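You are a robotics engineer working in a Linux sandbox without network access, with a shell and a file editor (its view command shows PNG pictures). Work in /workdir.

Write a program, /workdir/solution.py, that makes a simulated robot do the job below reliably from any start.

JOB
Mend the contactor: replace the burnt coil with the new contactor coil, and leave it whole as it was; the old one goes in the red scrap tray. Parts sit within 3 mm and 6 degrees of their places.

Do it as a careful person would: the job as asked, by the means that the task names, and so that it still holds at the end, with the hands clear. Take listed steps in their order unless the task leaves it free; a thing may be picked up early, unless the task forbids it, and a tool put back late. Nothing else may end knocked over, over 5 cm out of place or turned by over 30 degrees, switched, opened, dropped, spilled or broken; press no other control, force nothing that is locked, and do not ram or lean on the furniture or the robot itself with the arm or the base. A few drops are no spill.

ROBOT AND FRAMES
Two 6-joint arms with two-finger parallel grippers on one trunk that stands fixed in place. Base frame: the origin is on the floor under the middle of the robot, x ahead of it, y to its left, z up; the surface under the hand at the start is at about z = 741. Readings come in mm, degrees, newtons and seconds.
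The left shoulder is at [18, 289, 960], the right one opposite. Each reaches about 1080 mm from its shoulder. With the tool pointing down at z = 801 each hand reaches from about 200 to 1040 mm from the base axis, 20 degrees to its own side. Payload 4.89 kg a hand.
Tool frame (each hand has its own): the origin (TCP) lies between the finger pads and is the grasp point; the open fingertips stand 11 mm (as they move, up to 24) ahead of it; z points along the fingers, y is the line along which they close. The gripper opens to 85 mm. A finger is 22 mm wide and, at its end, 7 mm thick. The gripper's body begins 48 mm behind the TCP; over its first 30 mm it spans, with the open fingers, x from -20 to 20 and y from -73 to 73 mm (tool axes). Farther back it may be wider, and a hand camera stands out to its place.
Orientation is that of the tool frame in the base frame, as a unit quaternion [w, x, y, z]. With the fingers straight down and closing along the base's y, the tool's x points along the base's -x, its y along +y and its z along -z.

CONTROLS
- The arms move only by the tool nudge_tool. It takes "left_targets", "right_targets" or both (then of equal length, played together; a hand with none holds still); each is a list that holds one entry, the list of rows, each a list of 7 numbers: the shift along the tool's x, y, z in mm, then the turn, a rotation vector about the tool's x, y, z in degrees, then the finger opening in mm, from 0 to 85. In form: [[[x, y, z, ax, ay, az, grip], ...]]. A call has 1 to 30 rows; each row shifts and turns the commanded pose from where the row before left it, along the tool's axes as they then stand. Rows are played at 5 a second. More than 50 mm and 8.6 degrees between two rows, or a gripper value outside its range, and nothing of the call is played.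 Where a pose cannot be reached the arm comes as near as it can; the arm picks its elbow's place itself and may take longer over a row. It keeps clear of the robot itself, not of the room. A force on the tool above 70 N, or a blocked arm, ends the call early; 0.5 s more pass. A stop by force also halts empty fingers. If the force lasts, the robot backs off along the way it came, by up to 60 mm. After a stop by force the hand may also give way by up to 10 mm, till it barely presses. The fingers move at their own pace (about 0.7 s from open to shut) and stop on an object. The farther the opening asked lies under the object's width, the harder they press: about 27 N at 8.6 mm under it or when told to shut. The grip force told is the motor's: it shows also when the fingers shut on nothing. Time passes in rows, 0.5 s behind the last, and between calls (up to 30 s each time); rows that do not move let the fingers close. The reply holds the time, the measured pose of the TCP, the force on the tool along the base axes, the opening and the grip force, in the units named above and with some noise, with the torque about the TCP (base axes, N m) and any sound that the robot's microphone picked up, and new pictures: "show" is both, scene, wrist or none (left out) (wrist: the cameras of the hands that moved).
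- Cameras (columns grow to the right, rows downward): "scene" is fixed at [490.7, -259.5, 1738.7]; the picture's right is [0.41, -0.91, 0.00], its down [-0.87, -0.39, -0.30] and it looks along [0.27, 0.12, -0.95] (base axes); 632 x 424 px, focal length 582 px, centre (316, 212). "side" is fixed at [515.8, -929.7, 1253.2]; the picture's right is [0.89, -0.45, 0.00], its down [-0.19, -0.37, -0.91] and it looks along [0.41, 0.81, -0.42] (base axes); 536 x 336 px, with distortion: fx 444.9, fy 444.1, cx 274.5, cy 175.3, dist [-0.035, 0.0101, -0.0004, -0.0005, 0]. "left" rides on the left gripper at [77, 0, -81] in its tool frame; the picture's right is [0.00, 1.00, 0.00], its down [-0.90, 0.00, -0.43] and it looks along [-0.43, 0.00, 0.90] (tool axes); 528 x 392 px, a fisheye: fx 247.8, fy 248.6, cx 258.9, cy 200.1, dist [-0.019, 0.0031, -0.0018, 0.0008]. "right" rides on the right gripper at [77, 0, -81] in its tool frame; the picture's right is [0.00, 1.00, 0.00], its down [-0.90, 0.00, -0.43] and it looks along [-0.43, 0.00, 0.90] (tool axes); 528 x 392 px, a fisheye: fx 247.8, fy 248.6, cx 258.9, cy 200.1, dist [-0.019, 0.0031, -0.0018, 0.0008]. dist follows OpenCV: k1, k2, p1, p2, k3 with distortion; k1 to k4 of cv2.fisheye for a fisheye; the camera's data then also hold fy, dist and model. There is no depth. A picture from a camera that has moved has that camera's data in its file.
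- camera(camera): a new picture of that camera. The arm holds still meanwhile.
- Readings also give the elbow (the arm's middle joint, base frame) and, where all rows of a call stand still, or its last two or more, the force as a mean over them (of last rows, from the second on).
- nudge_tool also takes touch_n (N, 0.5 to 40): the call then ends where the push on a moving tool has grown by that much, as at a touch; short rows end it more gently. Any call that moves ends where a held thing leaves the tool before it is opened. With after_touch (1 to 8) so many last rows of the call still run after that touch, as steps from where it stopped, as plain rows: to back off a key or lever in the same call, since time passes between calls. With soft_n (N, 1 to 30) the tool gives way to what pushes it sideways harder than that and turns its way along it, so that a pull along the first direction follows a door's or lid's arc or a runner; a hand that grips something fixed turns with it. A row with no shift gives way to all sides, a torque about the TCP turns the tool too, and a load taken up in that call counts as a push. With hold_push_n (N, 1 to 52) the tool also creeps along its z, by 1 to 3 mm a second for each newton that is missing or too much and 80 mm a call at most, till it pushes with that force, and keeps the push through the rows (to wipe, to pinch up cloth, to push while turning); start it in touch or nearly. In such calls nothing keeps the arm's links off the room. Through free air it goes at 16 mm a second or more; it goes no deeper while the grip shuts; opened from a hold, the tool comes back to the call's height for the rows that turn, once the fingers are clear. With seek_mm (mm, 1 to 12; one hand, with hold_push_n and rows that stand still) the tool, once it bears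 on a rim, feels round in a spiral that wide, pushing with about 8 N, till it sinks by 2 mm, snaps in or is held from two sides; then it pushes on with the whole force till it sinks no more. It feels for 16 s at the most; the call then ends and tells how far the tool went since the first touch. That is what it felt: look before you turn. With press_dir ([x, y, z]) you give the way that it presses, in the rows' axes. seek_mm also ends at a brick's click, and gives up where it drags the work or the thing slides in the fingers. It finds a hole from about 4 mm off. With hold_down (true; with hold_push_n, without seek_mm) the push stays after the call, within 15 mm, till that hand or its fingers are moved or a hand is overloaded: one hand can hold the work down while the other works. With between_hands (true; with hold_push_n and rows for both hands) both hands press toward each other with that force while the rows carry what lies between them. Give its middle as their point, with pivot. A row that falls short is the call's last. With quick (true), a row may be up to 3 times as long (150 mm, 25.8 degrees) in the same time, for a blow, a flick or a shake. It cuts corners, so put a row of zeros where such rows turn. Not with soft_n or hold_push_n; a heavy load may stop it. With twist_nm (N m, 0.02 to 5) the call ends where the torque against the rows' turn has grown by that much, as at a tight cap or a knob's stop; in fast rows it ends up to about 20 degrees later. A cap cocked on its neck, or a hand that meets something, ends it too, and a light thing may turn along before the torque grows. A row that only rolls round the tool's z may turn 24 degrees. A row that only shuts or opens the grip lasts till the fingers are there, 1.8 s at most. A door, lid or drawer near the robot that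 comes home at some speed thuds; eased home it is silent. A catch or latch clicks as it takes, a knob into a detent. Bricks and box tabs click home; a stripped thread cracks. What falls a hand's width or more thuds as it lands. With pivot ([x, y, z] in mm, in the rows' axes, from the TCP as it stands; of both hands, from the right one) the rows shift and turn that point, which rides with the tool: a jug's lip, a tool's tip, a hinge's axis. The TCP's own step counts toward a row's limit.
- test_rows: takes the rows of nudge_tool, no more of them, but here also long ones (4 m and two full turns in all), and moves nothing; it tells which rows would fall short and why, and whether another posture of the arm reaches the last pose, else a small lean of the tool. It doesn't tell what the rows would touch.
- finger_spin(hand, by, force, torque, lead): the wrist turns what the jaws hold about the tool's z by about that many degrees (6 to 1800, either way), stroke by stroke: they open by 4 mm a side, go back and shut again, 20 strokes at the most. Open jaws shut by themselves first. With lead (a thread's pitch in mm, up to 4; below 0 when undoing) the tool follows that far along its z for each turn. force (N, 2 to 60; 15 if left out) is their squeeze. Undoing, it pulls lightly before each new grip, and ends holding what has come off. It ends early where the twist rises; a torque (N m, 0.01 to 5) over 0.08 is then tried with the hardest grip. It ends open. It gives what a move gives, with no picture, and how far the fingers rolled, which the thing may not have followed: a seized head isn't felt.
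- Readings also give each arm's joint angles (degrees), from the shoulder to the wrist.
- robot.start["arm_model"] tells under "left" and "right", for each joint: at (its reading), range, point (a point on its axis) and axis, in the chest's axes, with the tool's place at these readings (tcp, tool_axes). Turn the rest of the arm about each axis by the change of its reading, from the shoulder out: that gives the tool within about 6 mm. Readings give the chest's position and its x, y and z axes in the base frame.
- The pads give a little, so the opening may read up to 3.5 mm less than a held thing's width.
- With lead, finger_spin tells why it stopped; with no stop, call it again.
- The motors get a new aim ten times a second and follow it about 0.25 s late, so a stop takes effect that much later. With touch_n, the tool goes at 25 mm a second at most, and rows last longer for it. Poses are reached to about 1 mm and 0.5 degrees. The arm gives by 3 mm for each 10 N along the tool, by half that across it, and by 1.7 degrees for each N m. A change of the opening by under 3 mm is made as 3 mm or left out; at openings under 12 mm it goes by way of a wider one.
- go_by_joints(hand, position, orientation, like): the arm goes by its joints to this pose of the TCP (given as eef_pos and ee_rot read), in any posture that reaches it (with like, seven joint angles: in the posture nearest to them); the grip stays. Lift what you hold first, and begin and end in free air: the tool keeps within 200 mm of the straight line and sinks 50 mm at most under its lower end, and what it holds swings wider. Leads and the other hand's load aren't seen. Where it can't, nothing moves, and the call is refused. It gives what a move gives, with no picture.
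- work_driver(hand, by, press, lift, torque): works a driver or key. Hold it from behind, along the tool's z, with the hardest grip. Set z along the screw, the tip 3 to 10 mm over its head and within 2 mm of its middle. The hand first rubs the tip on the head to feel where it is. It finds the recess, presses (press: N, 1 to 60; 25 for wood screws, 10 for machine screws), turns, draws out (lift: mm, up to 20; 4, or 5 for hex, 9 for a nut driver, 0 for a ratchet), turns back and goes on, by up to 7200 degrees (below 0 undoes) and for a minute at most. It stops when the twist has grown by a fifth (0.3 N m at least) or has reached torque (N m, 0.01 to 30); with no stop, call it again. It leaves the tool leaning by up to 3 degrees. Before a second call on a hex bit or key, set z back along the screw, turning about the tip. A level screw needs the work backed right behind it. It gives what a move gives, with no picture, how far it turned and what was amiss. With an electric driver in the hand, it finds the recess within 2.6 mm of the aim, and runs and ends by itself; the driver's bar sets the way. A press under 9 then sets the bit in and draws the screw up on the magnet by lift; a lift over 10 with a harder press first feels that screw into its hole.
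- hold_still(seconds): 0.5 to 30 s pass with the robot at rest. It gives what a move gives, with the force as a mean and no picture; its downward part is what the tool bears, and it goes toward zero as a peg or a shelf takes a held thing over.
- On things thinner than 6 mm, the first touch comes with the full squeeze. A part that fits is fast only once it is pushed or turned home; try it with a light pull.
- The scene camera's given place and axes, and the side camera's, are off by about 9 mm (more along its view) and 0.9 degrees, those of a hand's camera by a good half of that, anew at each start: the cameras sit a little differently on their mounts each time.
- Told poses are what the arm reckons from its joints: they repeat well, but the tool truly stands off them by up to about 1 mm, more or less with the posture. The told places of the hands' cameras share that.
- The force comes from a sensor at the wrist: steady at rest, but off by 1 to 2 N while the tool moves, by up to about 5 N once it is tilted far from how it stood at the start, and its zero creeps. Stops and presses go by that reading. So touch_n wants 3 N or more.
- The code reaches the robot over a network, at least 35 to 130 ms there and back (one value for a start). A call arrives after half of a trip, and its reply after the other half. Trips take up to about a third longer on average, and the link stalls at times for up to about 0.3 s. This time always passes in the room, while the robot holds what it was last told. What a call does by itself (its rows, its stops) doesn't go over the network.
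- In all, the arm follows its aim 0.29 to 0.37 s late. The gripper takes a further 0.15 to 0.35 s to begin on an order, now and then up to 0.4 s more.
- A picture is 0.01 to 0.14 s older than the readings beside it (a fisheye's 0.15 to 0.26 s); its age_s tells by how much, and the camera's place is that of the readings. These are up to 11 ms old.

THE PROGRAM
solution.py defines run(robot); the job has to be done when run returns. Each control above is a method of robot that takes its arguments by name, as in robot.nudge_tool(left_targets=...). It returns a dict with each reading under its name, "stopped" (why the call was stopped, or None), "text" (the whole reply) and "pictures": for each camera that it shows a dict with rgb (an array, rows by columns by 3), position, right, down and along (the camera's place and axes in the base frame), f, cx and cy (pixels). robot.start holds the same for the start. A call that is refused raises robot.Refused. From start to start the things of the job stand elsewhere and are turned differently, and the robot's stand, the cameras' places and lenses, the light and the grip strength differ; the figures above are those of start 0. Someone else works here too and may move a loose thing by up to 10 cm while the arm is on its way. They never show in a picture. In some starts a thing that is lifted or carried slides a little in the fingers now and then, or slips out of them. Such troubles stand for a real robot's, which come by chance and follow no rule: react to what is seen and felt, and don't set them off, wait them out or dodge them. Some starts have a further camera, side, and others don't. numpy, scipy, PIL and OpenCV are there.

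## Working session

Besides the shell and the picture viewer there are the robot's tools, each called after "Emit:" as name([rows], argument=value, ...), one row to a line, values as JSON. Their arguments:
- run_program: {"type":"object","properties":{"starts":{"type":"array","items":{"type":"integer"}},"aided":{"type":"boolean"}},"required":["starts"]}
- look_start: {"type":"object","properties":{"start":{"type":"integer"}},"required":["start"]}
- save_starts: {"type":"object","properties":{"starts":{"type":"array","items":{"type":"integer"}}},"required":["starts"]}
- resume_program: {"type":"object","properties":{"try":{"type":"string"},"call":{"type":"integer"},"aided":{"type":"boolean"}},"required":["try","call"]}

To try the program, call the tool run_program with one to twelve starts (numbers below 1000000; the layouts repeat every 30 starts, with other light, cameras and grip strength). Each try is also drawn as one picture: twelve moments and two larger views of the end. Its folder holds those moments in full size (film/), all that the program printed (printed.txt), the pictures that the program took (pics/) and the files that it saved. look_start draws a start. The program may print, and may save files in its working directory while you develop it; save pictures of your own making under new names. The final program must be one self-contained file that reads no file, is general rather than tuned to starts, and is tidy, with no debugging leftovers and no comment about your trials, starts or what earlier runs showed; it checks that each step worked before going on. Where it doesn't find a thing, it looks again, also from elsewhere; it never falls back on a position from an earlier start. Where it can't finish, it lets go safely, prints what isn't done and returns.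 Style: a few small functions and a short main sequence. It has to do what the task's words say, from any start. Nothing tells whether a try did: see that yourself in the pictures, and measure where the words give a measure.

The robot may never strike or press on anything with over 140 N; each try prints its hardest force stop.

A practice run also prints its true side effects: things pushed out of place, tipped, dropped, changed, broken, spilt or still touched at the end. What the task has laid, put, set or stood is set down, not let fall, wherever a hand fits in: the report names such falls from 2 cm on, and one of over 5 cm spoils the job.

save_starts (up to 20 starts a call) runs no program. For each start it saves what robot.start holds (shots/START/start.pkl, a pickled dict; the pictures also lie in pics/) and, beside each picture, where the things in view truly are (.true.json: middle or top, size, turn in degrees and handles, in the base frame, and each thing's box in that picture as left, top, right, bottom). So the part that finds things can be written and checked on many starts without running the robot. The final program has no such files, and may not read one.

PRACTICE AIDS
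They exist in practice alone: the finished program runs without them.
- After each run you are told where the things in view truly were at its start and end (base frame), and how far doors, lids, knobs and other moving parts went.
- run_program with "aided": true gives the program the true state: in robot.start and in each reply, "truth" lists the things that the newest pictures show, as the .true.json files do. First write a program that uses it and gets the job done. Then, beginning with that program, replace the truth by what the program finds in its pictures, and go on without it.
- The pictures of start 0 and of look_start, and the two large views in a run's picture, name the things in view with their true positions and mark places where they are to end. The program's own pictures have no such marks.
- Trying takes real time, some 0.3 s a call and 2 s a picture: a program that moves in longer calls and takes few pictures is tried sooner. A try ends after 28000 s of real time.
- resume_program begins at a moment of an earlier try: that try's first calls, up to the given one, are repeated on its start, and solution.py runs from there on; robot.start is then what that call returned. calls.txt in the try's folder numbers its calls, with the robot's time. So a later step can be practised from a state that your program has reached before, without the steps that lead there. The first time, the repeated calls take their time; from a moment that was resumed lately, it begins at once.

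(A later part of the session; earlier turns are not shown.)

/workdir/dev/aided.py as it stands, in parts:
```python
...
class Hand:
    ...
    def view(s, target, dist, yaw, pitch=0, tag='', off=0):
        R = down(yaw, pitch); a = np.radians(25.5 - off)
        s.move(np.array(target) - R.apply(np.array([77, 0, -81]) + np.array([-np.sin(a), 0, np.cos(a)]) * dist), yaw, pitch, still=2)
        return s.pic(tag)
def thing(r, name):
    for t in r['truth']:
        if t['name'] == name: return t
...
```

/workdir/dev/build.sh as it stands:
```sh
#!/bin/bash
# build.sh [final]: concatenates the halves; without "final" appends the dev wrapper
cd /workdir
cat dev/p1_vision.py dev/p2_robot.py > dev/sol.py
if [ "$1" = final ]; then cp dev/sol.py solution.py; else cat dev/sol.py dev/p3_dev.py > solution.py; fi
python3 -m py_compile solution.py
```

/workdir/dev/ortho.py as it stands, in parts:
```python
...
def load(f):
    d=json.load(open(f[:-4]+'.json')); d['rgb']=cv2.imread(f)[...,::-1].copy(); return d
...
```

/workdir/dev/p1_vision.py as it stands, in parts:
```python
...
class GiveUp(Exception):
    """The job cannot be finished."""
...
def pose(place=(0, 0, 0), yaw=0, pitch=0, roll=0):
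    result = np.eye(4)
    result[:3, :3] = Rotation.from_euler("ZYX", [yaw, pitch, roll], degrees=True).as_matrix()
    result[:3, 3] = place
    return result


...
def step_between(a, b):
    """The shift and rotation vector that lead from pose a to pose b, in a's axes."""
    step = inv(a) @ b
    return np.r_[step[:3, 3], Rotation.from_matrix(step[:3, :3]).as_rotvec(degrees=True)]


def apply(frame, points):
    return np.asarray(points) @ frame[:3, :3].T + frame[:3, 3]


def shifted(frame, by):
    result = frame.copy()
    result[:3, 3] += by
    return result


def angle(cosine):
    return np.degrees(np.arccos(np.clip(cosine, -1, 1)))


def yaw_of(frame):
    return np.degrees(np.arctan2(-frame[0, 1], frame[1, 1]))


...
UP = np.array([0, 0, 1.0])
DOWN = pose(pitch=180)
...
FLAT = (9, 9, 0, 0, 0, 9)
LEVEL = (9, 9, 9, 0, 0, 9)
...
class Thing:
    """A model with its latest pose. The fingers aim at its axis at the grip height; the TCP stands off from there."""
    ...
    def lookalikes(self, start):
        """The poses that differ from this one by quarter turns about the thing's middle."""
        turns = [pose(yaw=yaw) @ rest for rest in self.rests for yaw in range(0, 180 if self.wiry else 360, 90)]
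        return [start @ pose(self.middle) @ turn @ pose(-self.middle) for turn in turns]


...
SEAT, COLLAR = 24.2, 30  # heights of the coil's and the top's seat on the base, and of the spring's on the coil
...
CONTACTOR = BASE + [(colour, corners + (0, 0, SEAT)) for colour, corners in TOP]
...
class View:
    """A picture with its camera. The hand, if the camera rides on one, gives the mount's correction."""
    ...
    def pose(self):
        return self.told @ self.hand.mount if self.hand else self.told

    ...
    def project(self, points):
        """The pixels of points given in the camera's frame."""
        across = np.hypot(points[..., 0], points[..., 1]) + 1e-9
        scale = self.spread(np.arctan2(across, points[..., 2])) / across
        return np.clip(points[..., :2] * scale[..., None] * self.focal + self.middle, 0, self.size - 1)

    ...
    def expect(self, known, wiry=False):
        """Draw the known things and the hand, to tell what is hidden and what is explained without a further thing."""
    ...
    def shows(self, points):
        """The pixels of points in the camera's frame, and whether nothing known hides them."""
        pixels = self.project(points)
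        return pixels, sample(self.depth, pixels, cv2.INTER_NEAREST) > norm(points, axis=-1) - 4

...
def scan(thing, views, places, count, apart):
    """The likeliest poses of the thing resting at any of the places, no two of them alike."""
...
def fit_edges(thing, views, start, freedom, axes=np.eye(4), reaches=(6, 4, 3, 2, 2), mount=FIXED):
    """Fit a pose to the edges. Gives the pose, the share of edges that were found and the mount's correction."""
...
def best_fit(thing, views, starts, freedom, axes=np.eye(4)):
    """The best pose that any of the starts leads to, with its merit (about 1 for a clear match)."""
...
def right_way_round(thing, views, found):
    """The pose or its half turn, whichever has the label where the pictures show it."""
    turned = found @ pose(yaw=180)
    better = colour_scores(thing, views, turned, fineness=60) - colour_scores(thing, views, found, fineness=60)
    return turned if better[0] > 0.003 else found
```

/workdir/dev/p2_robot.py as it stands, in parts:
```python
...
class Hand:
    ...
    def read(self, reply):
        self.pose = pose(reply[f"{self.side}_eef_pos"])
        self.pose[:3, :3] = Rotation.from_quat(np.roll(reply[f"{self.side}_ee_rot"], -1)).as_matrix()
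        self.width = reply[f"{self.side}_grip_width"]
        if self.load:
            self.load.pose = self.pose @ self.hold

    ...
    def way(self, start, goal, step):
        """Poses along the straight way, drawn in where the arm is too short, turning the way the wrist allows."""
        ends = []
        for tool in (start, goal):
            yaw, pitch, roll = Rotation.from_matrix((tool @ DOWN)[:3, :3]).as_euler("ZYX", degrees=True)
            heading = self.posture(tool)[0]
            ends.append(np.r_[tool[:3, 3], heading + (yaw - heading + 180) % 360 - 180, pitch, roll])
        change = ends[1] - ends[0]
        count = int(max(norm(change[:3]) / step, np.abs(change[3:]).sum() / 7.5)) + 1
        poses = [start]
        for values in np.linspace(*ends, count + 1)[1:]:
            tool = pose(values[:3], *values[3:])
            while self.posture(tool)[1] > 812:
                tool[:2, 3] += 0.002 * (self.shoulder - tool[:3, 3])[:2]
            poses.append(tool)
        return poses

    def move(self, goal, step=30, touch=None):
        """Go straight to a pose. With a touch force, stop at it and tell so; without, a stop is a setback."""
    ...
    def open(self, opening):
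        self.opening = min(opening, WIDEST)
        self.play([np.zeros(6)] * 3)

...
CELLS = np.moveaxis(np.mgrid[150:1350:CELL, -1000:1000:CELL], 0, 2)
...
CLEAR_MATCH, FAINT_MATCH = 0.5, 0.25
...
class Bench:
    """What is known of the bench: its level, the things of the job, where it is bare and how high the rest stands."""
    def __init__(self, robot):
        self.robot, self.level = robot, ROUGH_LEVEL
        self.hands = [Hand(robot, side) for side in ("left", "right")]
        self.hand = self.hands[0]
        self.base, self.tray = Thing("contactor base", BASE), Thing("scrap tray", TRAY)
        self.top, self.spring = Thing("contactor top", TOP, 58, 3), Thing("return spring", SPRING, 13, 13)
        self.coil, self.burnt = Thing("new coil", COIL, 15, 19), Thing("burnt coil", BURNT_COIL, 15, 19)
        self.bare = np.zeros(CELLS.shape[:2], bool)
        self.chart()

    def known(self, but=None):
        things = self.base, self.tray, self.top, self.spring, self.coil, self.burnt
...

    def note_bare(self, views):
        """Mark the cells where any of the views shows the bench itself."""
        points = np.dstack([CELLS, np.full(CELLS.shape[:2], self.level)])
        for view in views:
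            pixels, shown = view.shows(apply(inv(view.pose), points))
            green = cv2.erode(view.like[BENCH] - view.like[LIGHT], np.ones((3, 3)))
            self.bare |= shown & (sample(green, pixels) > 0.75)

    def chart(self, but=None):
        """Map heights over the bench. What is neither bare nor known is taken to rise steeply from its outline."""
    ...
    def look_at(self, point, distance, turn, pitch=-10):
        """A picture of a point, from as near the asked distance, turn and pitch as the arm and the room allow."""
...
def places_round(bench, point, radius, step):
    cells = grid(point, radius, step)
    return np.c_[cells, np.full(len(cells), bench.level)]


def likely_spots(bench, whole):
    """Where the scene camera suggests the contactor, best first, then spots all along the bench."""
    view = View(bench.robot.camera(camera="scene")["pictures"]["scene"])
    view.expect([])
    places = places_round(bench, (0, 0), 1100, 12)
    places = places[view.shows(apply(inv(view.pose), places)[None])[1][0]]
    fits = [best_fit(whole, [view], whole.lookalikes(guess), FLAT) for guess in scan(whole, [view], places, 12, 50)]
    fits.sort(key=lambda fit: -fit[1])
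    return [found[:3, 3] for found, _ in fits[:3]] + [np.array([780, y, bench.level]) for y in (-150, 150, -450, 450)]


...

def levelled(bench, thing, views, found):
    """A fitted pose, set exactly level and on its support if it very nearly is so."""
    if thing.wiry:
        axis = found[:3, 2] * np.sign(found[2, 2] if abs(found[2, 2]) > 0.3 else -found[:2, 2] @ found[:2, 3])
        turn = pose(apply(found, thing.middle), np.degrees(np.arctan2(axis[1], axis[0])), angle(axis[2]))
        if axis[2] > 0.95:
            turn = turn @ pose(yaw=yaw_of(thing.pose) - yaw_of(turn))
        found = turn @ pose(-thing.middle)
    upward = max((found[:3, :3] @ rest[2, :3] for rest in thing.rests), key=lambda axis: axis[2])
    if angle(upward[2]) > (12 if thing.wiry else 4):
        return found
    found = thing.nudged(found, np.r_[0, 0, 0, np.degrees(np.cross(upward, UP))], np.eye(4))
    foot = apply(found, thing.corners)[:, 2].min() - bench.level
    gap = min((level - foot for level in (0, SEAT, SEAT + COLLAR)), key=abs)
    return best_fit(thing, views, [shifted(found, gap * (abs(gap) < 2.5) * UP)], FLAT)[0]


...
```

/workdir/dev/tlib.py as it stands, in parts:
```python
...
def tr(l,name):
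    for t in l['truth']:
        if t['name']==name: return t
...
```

View /workdir/dev/m1.png

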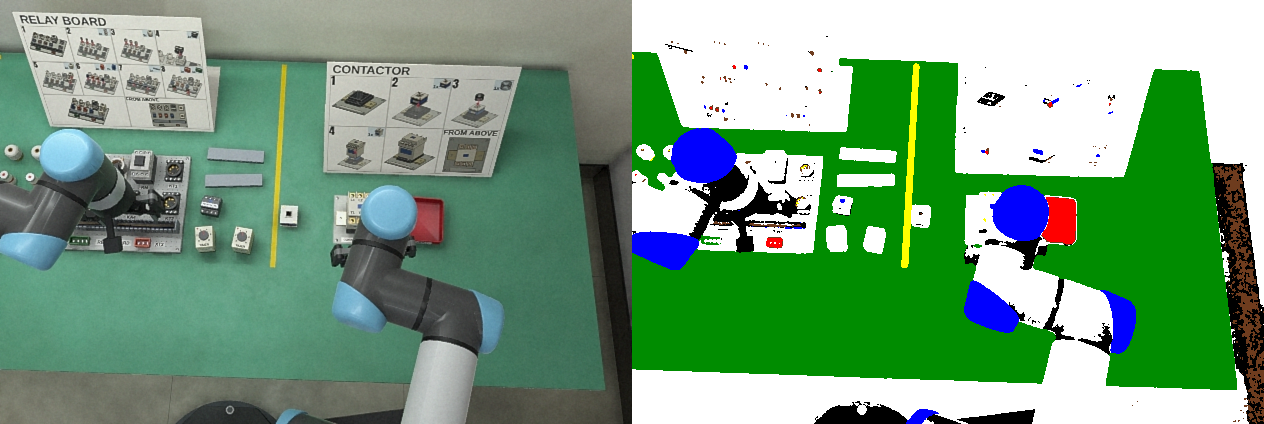

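```bash
cd /workdir && python3 - <<'E'
s=open('dev/p2_robot.py').read()
a=s.index("def likely_spots(");b=s.index("def levelled(")
s=s[:a]+'''def overviews(bench):
    """The scene camera's picture, then pictures by the hands' cameras all along the bench."""
    yield View(bench.robot.start["pictures"]["scene"])
    for y in (-250, 250, -550, 550):
        spot = np.array([780, y, bench.level])
        bench.choose_hand(spot)
        yield bench.look_at(spot, 450, 0, -15)


def sight(bench, whole, view):
    """Whether the view shows the contactor anywhere in reach. Notes its pose, with the label toward the robot."""
    view.expect([])
    places = places_round(bench, (0, 0), 1150, 12)
    places = places[view.shows(apply(inv(view.pose), places)[None])[1][0]]
    guesses = [each for guess in scan(whole, [view], places, 12, 50) for each in whole.lookalikes(guess)[:2]]
    found, merit = best_fit(whole, [view], guesses, FLAT)
    whole.pose = found if found[:2, 0] @ found[:2, 3] > 0 else found @ pose(yaw=180)
    return merit > CLEAR_MATCH


def calibrate(bench, whole):
    """Look at the contactor from all round and fit it together with the camera's mount. Tells if that worked."""
    bench.choose_hand(whole.centre)
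    views = [bench.look_at(whole.centre + whole.middle, 330, 0)]
    if not sight(bench, whole, views[0]):
        return False
    bench.assume_contactor(whole.pose, views)
    for turn, pitch in ((-70, -15), (0, -25), (70, -15), (0, 0)):
        views.append(bench.look_at(whole.centre + whole.middle, 200, turn, pitch))
        views[-1].expect([])
    found, support, mount = fit_edges(whole, views, whole.pose, LEVEL, reaches=(12, 12, 9, 9, 7, 5, 4, 3, 2, 2),
                                      mount=(9, 9, 9, 1, 1, 1))
    if support < CLEAR_MATCH:
        bench.assume_contactor(None, [])
        return False
    bench.hand.mount, bench.level = mount, found[2, 3]
    bench.assume_contactor(right_way_round(whole, views, found), views)
    return True


def find_contactor(bench):
    whole = Thing("contactor", CONTACTOR)
    if not any(sight(bench, whole, view) and calibrate(bench, whole) for view in overviews(bench)):
        raise GiveUp("the contactor was not found")


'''+s[b:]
s=s.replace('''    def note_bare(self, views):''','''    def assume_contactor(self, base, views):
        """Begin the map afresh, with the closed contactor in that pose, if any."""
        for part, height in ((self.base, 0), (self.top, SEAT), (self.burnt, SEAT), (self.spring, SEAT + COLLAR)):
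            part.pose = None if base is None else shifted(base, height * UP)
        self.bare = np.zeros(CELLS.shape[:2], bool)
        self.note_bare(views)
        self.chart()

    def choose_hand(self, point):
        """Work with the hand that is nearer to the point. The other one waits in front of its shoulder."""
        self.hand, idle = sorted(self.hands, key=lambda hand: norm(point - hand.shoulder))
        idle.move(pose(idle.shoulder + (370, 60 * idle.sign, 120)) @ DOWN)

    def note_bare(self, views):''')
s=s.replace('''        self.bare = np.zeros(CELLS.shape[:2], bool)
        self.chart()

    def known''','''        self.bare = self.clutter = self.heights = None
        self.assume_contactor(None, [])

    def known''')
open('dev/p2_robot.py','w').write(s)
E
cat > dev/p3_dev.py <<'E'


# ================================================================ dev wrapper
import pickle as _pk, time as _tm, traceback as _tb
np.set_printoptions(suppress=True, precision=1, linewidth=200)
DROPS = False
_N = {"contactor top": "contactor top", "return spring": "return spring", "new coil": "contactor coil", "burnt coil": "burnt coil", "scrap tray": "red scrap tray"}
_S = dict(truth=None, t=0, call=0, log=[], bench=None, drop=None)
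def _p(*a): print("[%d %.0fs]" % (_S["call"], _S["t"]), *a)
def _true(thing):
    for t in _S["truth"] or []:
        if t["name"] == _N.get(thing.name): return t
def _desc(thing, T=None):
    T = thing.pose if T is None else T
    c = apply(T, thing.middle); t = _true(thing)
    s = "%s at %s yaw %.0f tilt %.0f" % (thing.name, c.round(), yaw_of(T), angle(T[2, 2]))
    if t: s += " | err %s yaw %.1f truetilt %s" % (c - t["centre"], (yaw_of(T) - t["yaw"] - 90 + 180) % 360 - 180, t["tilt"])
    return s
class _Robot:
    def __init__(s, r): s.r, s.start, s.Refused = r, r.start, r.Refused
    def nudge_tool(s, **kw):
        _S["call"] += 1
        r = s.r.nudge_tool(**kw); _S["t"] = r["t"]; _S["r"] = r
        extra = [l for l in r["text"].split("\n") if not l.startswith(("t:", "left_", "right_", "chest")) and "joints allow" not in l and "as much as was asked" not in l]
        if extra: _p("  !!", extra, r[_S["bench"].hand.side + "_force"])
        return r
    def camera(s, **kw):
        _S["call"] += 1
        r = s.r.camera(**kw); _S["truth"] = r.get("truth"); b = _S["bench"]; h = b.hand
        _S["log"].append(dict(call=_S["call"], pic=r["pictures"][kw["camera"]], truth=r.get("truth"), tool=h.pose, width=h.width, mount=h.mount, level=b.level, load=h.load and h.load.name, poses={t.name: t.pose for t in b.known()}))
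        return r
def _wrap(name, after):
    f = globals()[name]
    def g(*a, **k):
        t0 = _tm.process_time(); r = f(*a, **k); _S["dt"] = _tm.process_time() - t0; after(r, *a); return r
    globals()[name] = g
def _merit(r, *a): _S.setdefault("m", []).append(round(float(r[1]), 2)); _S["fit"] = r[0]
def _ms(): return _S.pop("m", [])
_wrap("best_fit", _merit)
_wrap("sight", lambda r, b, w, v: _p("sight", r, _ms(), w.centre))
_wrap("calibrate", lambda r, b, w: _p("calibrate", r, b.hand.side, r and _desc(b.top), "level %.1f" % b.level, step_between(np.eye(4), b.hand.mount)))
_wrap("confirm", lambda r, b, t, s: _p("confirm", r, _ms(), _desc(t, None if r else _S["fit"])))
_wrap("search", lambda r, b, t, s: _p("search", r, _ms(), "%.0fs" % _S["dt"], "" if r else _desc(t, _S["fit"])))
_wrap("plan", lambda r, b, t, o, g: _p("plan", len(o), "tool", *(Rotation.from_matrix((e @ r[0] @ DOWN)[:3, :3]).as_euler("ZYX", degrees=True).round()[:2] for e in (t.pose, r[1])), "to", r[1][:3, 3], "tilt %.0f" % angle(r[1][2, 2])))
_wrap("check_hold", lambda r, b: _p("hold", _ms(), "seen-kept", (_S["fit"] - b.hand.load.pose)[:3, 3] @ b.hand.pose[:3, :3], "w", b.hand.width, b.hand.hold[:3, 3], _desc(b.hand.load).split("|")[-1]))
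_wrap("press_home", lambda r, b: _p("press", r))
_let_go = let_go
def let_go(b):
    _p("let go: foot %.1f" % (apply(b.hand.load.pose, b.hand.load.corners)[:, 2].min() - b.level), "F", _S["r"][b.hand.side + "_force"]); _let_go(b)
_init = Bench.__init__
def _i(s, r): _S["bench"] = s; _init(s, r)
Bench.__init__ = _i
_run = run
def run(robot):
    try:
        if DROPS: _inject(robot)
        _run(_Robot(robot))
    except Exception: print(_tb.format_exc())
    finally:
        b = _S["bench"]; _p("end, cpu %.0f" % _tm.process_time())
        _pk.dump(_S["log"], open("log.pkl", "wb"))
        cv2.imwrite("map.png", np.dstack([np.clip(b.heights * 2, 0, 255), np.clip(b.heights, 0, 255), b.bare * 80]).astype(np.uint8)[::-1, ::-1])
        print(" \n" * 1500)
E
dev/build.sh
```

```text
(no output)
```

Emit:
run_program(starts=[21,2], aided=true)

```text
start 21: the program ran to its end; ended at 2 s after 2 calls; force stops 0; side effects: none; picture: runs/009_start21/film.png
truly, at the start (base frame, mm): contactor coil middle [632.0, -305.0, 753.0], turned 80.0 degrees; contactor top middle [608.0, -469.0, 800.0], turned -99.0 degrees; scrap top [585.0, -618.0, 740.0], turned -102.0 degrees; plug-in timer middle [590.0, -105.0, 769.0], turned -92.0 degrees; plug-in timer middle [577.0, -192.0, 769.0], turned -107.0 degrees; auxiliary contact block middle [679.0, -120.0, 754.0], turned -108.0 degrees; red scrap tray middle [585.0, -618.0, 750.0], turned -102.0 degrees; duct cover middle [743.0, -179.0, 742.0], turned -96.0 degrees; duct cover middle [810.0, -189.0, 742.0], turned -101.0 degrees
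truly, at the end (base frame, mm): contactor coil middle [632.0, -305.0, 753.0], turned 80.0 degrees; contactor top middle [608.0, -469.0, 800.0], turned -99.0 degrees; scrap top [585.0, -618.0, 740.0], turned -102.0 degrees; plug-in timer middle [590.0, -105.0, 769.0], turned -92.0 degrees; plug-in timer middle [577.0, -192.0, 769.0], turned -107.0 degrees; auxiliary contact block middle [679.0, -120.0, 754.0], turned -108.0 degrees; red scrap tray middle [585.0, -618.0, 750.0], turned -102.0 degrees; duct cover middle [743.0, -179.0, 742.0], turned -96.0 degrees; duct cover middle [810.0, -189.0, 742.0], turned -101.0 degrees

start 2: the program ran to its end; ended at 2 s after 2 calls; force stops 0; side effects: none; picture: runs/009_start2/film.png
truly, at the start (base frame, mm): contactor coil middle [689.0, -322.0, 754.0], turned 45.0 degrees; contactor top middle [806.0, -234.0, 801.0], turned -76.0 degrees; scrap top [842.0, -380.0, 741.0], turned -79.0 degrees; plug-in timer middle [648.0, 95.0, 770.0], turned -69.0 degrees; plug-in timer middle [670.0, 10.0, 770.0], turned -84.0 degrees; auxiliary contact block middle [736.0, 115.0, 755.0], turned -85.0 degrees; duct cover middle [818.0, 86.0, 743.0], turned -73.0 degrees; duct cover middle [884.0, 103.0, 743.0], turned -78.0 degrees
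truly, at the end (base frame, mm): contactor coil middle [689.0, -322.0, 754.0], turned 45.0 degrees; contactor top middle [806.0, -234.0, 801.0], turned -76.0 degrees; scrap top [842.0, -380.0, 741.0], turned -79.0 degrees; plug-in timer middle [648.0, 95.0, 770.0], turned -69.0 degrees; plug-in timer middle [670.0, 10.0, 770.0], turned -84.0 degrees; auxiliary contact block middle [736.0, 115.0, 755.0], turned -85.0 degrees; duct cover middle [818.0, 86.0, 743.0], turned -73.0 degrees; duct cover middle [884.0, 103.0, 743.0], turned -78.0 degrees
```

```bash
cd /workdir && grep -v '^ *$' runs/009_start2/printed.txt | cut -c1-220
```

```text
[0 0s] sight True [1.05] [ 781.1 -232.2  792.3]
Stopped: row 1 steps farther than a row can; nothing moved. Not done: find the contactor, find the new coil, find the scrap tray, take the top off, take the spring off, scrap the burnt coil, fit the new coil, put the spr
Traceback (most recent call last):
  File "solution.py", line 994, in run
    _run(_Robot(robot))
    ~~~~^^^^^^^^^^^^^^^
  File "solution.py", line 937, in run
    withdraw(bench)
    ~~~~~~~~^^^^^^^
  File "solution.py", line 917, in withdraw
    hand.move(bench.above(hand.pose, 100))
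    ~~~~~~~~~^^^^^^^^^^^^^^^^^^^^^^^^^^^^^
  File "solution.py", line 473, in move
    if self.play(steps + [np.zeros(6)] * 2) or norm((poses[-1] - self.pose)[:3, 3]) > 10:
       ~~~~~~~~~^^^^^^^^^^^^^^^^^^^^^^^^^^^
  File "solution.py", line 427, in play
    reply = self.robot.nudge_tool(**{f"{self.side}_targets": [rows[first:first + 30]]}, **options)
  File "solution.py", line 960, in nudge_tool
    r = s.r.nudge_tool(**kw); _S["t"] = r["t"]; _S["r"] = r
Refused: row 1 steps farther than a row can; nothing moved
[2 0s] end, cpu 2
```

```bash
cd /workdir && sed -i 's/tool = pose(values\[:3\], \*values\[3:\])$/tool = pose(values[:3], *values[3:]) @ DOWN/' dev/p2_robot.py && dev/build.sh && wc -l dev/p?_*.py && cat > dev/pr.sh <<'E'
#!/bin/bash
grep -v '^ *$' /workdir/runs/$1/printed.txt | cut -c1-${2:-200}
E
chmod +x dev/pr.sh
```

```text
  399 dev/p1_vision.py
  538 dev/p2_robot.py
   63 dev/p3_dev.py
 1000 total
```

Emit:
run_program(starts=[21], aided=true)

```text
start 21: the program ran to its end; ended at 638 s after 307 calls; force stops 0; side effects: none; picture: runs/010_start21/film.png
truly, at the start (base frame, mm): contactor coil middle [632.0, -305.0, 753.0], turned 80.0 degrees; contactor top middle [608.0, -469.0, 800.0], turned -99.0 degrees; scrap top [585.0, -618.0, 740.0], turned -102.0 degrees; plug-in timer middle [590.0, -105.0, 769.0], turned -92.0 degrees; plug-in timer middle [577.0, -192.0, 769.0], turned -107.0 degrees; auxiliary contact block middle [679.0, -120.0, 754.0], turned -108.0 degrees; red scrap tray middle [585.0, -618.0, 750.0], turned -102.0 degrees; duct cover middle [743.0, -179.0, 742.0], turned -96.0 degrees; duct cover middle [810.0, -189.0, 742.0], turned -101.0 degrees
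truly, at the end (base frame, mm):
```

```bash
cd /workdir && dev/pr.sh 010_start21 | head -70
```

```text
[0 0s] sight False [0.31] [272.2 313.4 792.4]
[3 10s] sight False [0.43] [1006.5  242.9  792.4]
[6 17s] sight False [0.42] [ 956.9 -118.2  792.4]
[9 24s] sight True [0.78] [ 606.5 -470.8  792.3]
[12 29s] sight True [0.8] [ 604.9 -471.2  792.3]
[20 45s] calibrate True right contactor top at [ 607. -469.  799.] yaw -9 tilt 0 | err [-0.7 -0.4 -0.6] yaw 0.4 truetilt 0 level 735.9 [ 0.1 -3.1 -0.8 -0.2  0.3 -0.2]
[29 65s] confirm False [0.55, 0.4, 0.4] new coil at [ 750. -477.  761.] yaw 40 tilt 142 | err [ 117.9 -171.9    7.8] yaw -130.3 truetilt 0
[29 65s] search False [] 14s new coil at [ 750. -477.  761.] yaw 40 tilt 142 | err [ 117.9 -171.9    7.8] yaw -130.3 truetilt 0
[38 94s] confirm True [0.91, 1.05, 1.05, 1.02] new coil at [ 632. -305.  749.] yaw -10 tilt 180 | err [ 0.1  0.  -4.3] yaw -179.8 truetilt 0
[38 94s] search True [] 13s 
[46 118s] confirm True [0.96, 1.05, 1.05, 0.98] scrap tray at [ 585. -617.  750.] yaw 168 tilt 0 | err [-0.3  0.5 -0.1] yaw -179.9 truetilt 0
[46 118s] search True [] 6s 
[50 127s] confirm True [0.81, 0.79] contactor top at [ 607. -469.  799.] yaw -9 tilt 0 | err [-1.  -0.2 -0.6] yaw 0.1 truetilt 0
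[50 127s] plan 50 tool [-9. -0.] [-9.  0.] to [ 427.3 -449.4  735.9] tilt 0
[58 144s]   !! ['heard: pop'] [0.4, 0.3, -3.0]
[59 144s] hold [0.72, 0.73] seen-kept [-0.6  0.   0.9] w 55.9 [ 0.8  0.  61.8]  err [-0.4 -0.7  0.1] yaw 0.4 truetilt 0
[62 149s] hold [0.89] seen-kept [-0.6  0.   0.3] w 55.9 [ 0.8  0.  61.8]  err [-0.1 -0.6 -0. ] yaw 0.4 truetilt 0
[65 153s] let go: foot 0.3 F [0.3, 0.7, -2.2]
[71 164s] confirm True [1.02, 1.0] contactor top at [ 427. -449.  775.] yaw -9 tilt 0 | err [-0.7 -0.2  0.2] yaw 0.1 truetilt 0
[75 171s] confirm True [0.97, 0.97] return spring at [ 610. -469.  798.] yaw -9 tilt 16 | err [ 1.8 -0.1 -2.4] yaw 0.3 truetilt 0
[75 171s] plan 7 tool [-9.  1.] [ -9. -15.] to [ 527.3 -329.4  735.9] tilt 0
[86 189s] hold [0.91, 0.83] seen-kept [-0.  0.  1.] w 30.5 [ 3.7  0.  31.7]  err [ 2.7 -0.6 -2.4] yaw 0.3 truetilt 0
[89 193s] hold [0.75] seen-kept [-0.  -0.  -0.3] w 30.5 [ 3.7  0.  31.7]  err [ 2.8 -0.9 -1. ] yaw -0.3 truetilt 16
[92 198s] let go: foot 1.3 F [0.6, 0.2, 0.1]
[98 206s] confirm True [1.1, 1.1, 1.07] return spring at [ 523. -328.  746.] yaw -8 tilt 0 | err [-0.1 -0.3 -0.1] yaw -0.4 truetilt 0
[102 216s] confirm True [1.06, 0.98] scrap tray at [ 585. -619.  747.] yaw 168 tilt 0 | err [ 0.5 -1.  -3.2] yaw -179.8 truetilt 0
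[106 223s] confirm True [0.73, 0.68] burnt coil at [ 607. -469.  777.] yaw -9 tilt 0 | err [-0.3  0.7  0.2] yaw 0.1 truetilt 0
[106 223s] plan 28 tool [-9.  0.] [168.   0.] to [ 585.5 -619.   736.8] tilt 0
[117 241s] hold [0.67, 0.79] seen-kept [0. 0. 0.] w 39.6 [-0.5  0.  38. ]  err [ 0.8  0.2 -0.8] yaw 0.1 truetilt 0
[121 250s] hold [0.93] seen-kept [ 0.1  0.  -0.4] w 39.6 [-0.5  0.  38. ]  err [-0.1 -0.2 -0.6] yaw 0.1 truetilt 0
[123 253s] let go: foot 3.2 F [0.2, 0.2, 0.4]
[129 266s] confirm True [0.93, 0.87] scrap tray at [ 585. -619.  747.] yaw 168 tilt 0 | err [ 0.4 -1.3 -2.7] yaw -179.7 truetilt 0
[133 273s] confirm True [0.95, 0.94] burnt coil at [ 586. -619.  756.] yaw 168 tilt 0 | err [-0.3 -0.3 -0.7] yaw 0.4 truetilt 0
[137 281s] confirm True [1.03, 1.02] new coil at [ 632. -305.  749.] yaw -10 tilt 180 | err [-0.   0.1 -4.2] yaw -179.6 truetilt 0
[137 281s] plan 44 tool [-10.  60.] [-159.  -30.] to [ 663.2 -313.1  757.9] tilt 90
[142 292s]   !! ['the right forearm leant on something, up to 7 N'] [-2.9, -0.8, 0.4]
[145 296s] hold [1.12, 1.01] seen-kept [ 0.5 -0.   0.6] w 39.6 [12.5  0.  11.8]  err [ 0.2 -0.6 -4.7] yaw 179.8 truetilt 0
[150 307s] hold [0.9] seen-kept [ 0.3 -0.   0.1] w 39.6 [12.5  0.  11.8]  err [-4.  -1.6  0.3] yaw -179.6 truetilt 90
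[153 312s] let go: foot 0.0 F [-0.4, -0.1, 0.9]
[159 324s] confirm True [0.92, 0.91] new coil at [ 648. -319.  758.] yaw -158 tilt 90 | err [-3.3 -1.4 -0.1] yaw 179.7 truetilt 90
[159 324s] plan 24 tool [-158.   60.] [ -9. -30.] to [ 607.3 -469.4  760.1] tilt 0
[166 340s]   !! ['the right forearm leant on something, up to 32 N', 'stops so far: 1', 'stopped in row 7 (right hand): the arm was blocked; the commanded pose is now the measured one'] [-1.2, -0.5, 0
[167 342s]   !! ['stops so far: 1'] [-1.2, -0.6, 0.6]
[168 343s]   !! ['stops so far: 1'] [-0.9, -0.9, -0.2]
Trying again: the fingers missed the new coil.
[169 345s]   !! ['stops so far: 1'] [-1.3, -1.1, 0.0]
[170 351s]   !! ['stops so far: 1'] [0.6, 0.1, 0.1]
[172 354s]   !! ['stops so far: 1'] [0.0, 0.4, -0.1]
[173 354s] confirm True [0.81, 0.93, 0.93] new coil at [ 648. -319.  758.] yaw -159 tilt 90 | err [-3.3 -1.5 -0.1] yaw 179.4 truetilt 90
[173 354s] plan 24 tool [-159.   60.] [ -9. -30.] to [ 607.3 -469.4  760.1] tilt 0
[174 362s]   !! ['stops so far: 1'] [-2.6, -0.9, 0.7]
[175 364s]   !! ['stops so far: 1'] [-1.4, -1.0, 0.7]
[176 366s]   !! ['stops so far: 1'] [-1.1, -0.6, 0.6]
[178 367s]   !! ['stops so far: 1'] [-1.2, -0.9, 0.8]
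[179 369s]   !! ['stops so far: 1'] [-1.0, -0.7, 1.0]
[180 370s]   !! ['stops so far: 1'] [-1.0, -0.8, 0.7]
[181 372s]   !! ['the right forearm leant on something, up to 22 N', 'stops so far: 2', 'stopped in row 7 (right hand): the arm was blocked; the commanded pose is now the measured one'] [-1.6, -0.5, 0
[182 374s]   !! ['stops so far: 2'] [-1.5, -0.6, 0.4]
[183 375s]   !! ['stops so far: 2'] [-1.1, -0.8, 0.5]
Trying again: the fingers missed the new coil.
[184 377s]   !! ['stops so far: 2'] [-1.4, -1.0, 0.1]
[185 383s]   !! ['stops so far: 2'] [0.9, -0.3, -0.3]
[187 386s]   !! ['stops so far: 2'] [0.0, 0.3, 0.0]
[188 386s] confirm True [0.76, 0.9, 0.89] new coil at [ 648. -319.  758.] yaw -159 tilt 90 | err [-3.4 -1.3 -0.1] yaw 179.4 truetilt 90
[188 386s] plan 24 tool [-159.   60.] [ -9. -30.] to [ 607.3 -469.4  760.1] tilt 0
[189 394s]   !! ['stops so far: 2'] [-2.6, -0.8, 0.3]
[190 396s]   !! ['stops so far: 2'] [-1.2, -1.1, 0.3]
[191 397s]   !! ['stops so far: 2'] [-0.9, -0.9, 0.7]
[193 399s]   !! ['stops so far: 2'] [-1.1, -1.0, 0.8]
[194 401s]   !! ['the right forearm leant on something, up to 19 N', 'stops so far: 3', 'stopped in row 8 (right hand): the arm was blocked; the commanded pose is now the measured one'] [-1.2, -0.9, 0
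```

```bash
cd /workdir && cat >> dev/tlib.py <<'E'
NM={"contactor top": "contactor top", "return spring": "return spring", "new coil": "contactor coil", "burnt coil": "burnt coil", "scrap tray": "red scrap tray"}
class FR:
    start=pickle.load(open('/workdir/shots/0/start.pkl','rb'))
def loadlog(run): return {l['call']:l for l in pickle.load(open(f'/workdir/runs/{run}/log.pkl','rb'))}
def replay(L,calls,attr=None,b=None):
    b=b or Bench(FR);V=[]
    for c in calls:
        l=L[c];h=b.hand;h.pose,h.width,h.mount,b.level=l['tool'],l['width'],l['mount'],l['level']
        for t in (b.base,b.tray,b.top,b.spring,b.coil,b.burnt): t.pose=l['poses'].get(t.name)
        v=View(l['pic'],h);v.rgb=l['pic']['rgb'];th=getattr(b,attr) if attr else None
        v.expect(b.known(th),bool(th and th.wiry));V.append(v)
    return b,V,th
PAL=np.array([(255,255,255),(0,0,0),(30,60,110),(255,0,0),(0,0,255),(0,255,255),(0,140,0)],np.uint8)
def crop(im,v,p,r,size=240,k=1):
    q=apply(inv(v.pose),p);c=(v.project(q)+.5)*k;r=int(r*248/norm(q)*k)
    if im.ndim==2: im=cv2.cvtColor(np.clip(im*255,0,255).astype(np.uint8),cv2.COLOR_GRAY2BGR)
    return cv2.resize(cv2.getRectSubPix(np.ascontiguousarray(im),(2*r,2*r),tuple(map(float,c))),(size,size),interpolation=cv2.INTER_CUBIC if 2*r<size else cv2.INTER_AREA)[::-1,::-1].copy()
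def sheet(ims,cols,f='/workdir/dev/m1.png'):
    ims=list(ims)
    while len(ims)%cols: ims.append(ims[0]*0)
    cv2.imwrite(f,np.vstack([np.hstack(ims[i:i+cols]) for i in range(0,len(ims),cols)]))
E
cat > dev/t5.py <<'E'
from tlib import *
L=loadlog('010_start21');print(list(L)[:32]);ims=[]
for calls,attr in (([73,75],'spring'),([96,98],'spring'),([135,137],'coil'),([157,159],'coil'),([22,24],'coil')):
    calls=[min(L,key=lambda k:abs(k-c)) for c in calls]
    b,V,th=replay(L,calls,attr);c=np.array(tr(L[calls[1]],NM[th.name])['centre'])
    for v in V:
        r=th.radius*1.3
        ims+=[crop(v.rgb[...,::-1],v,c,r,200),crop(PAL[v.like[:7].argmax(0)],v,c,r,200),crop((v.like[7 if th.wiry else 0]-v.explained)/2+.5,v,c,r,200)]
sheet(ims,6)
E
python3 dev/t5.py
```

```text
[3, 6, 9, 12, 14, 16, 18, 20, 22, 24, 27, 29, 32, 34, 36, 38, 40, 42, 44, 46, 48, 50, 52, 59, 62, 69, 71, 73, 75, 77, 86, 89]
```

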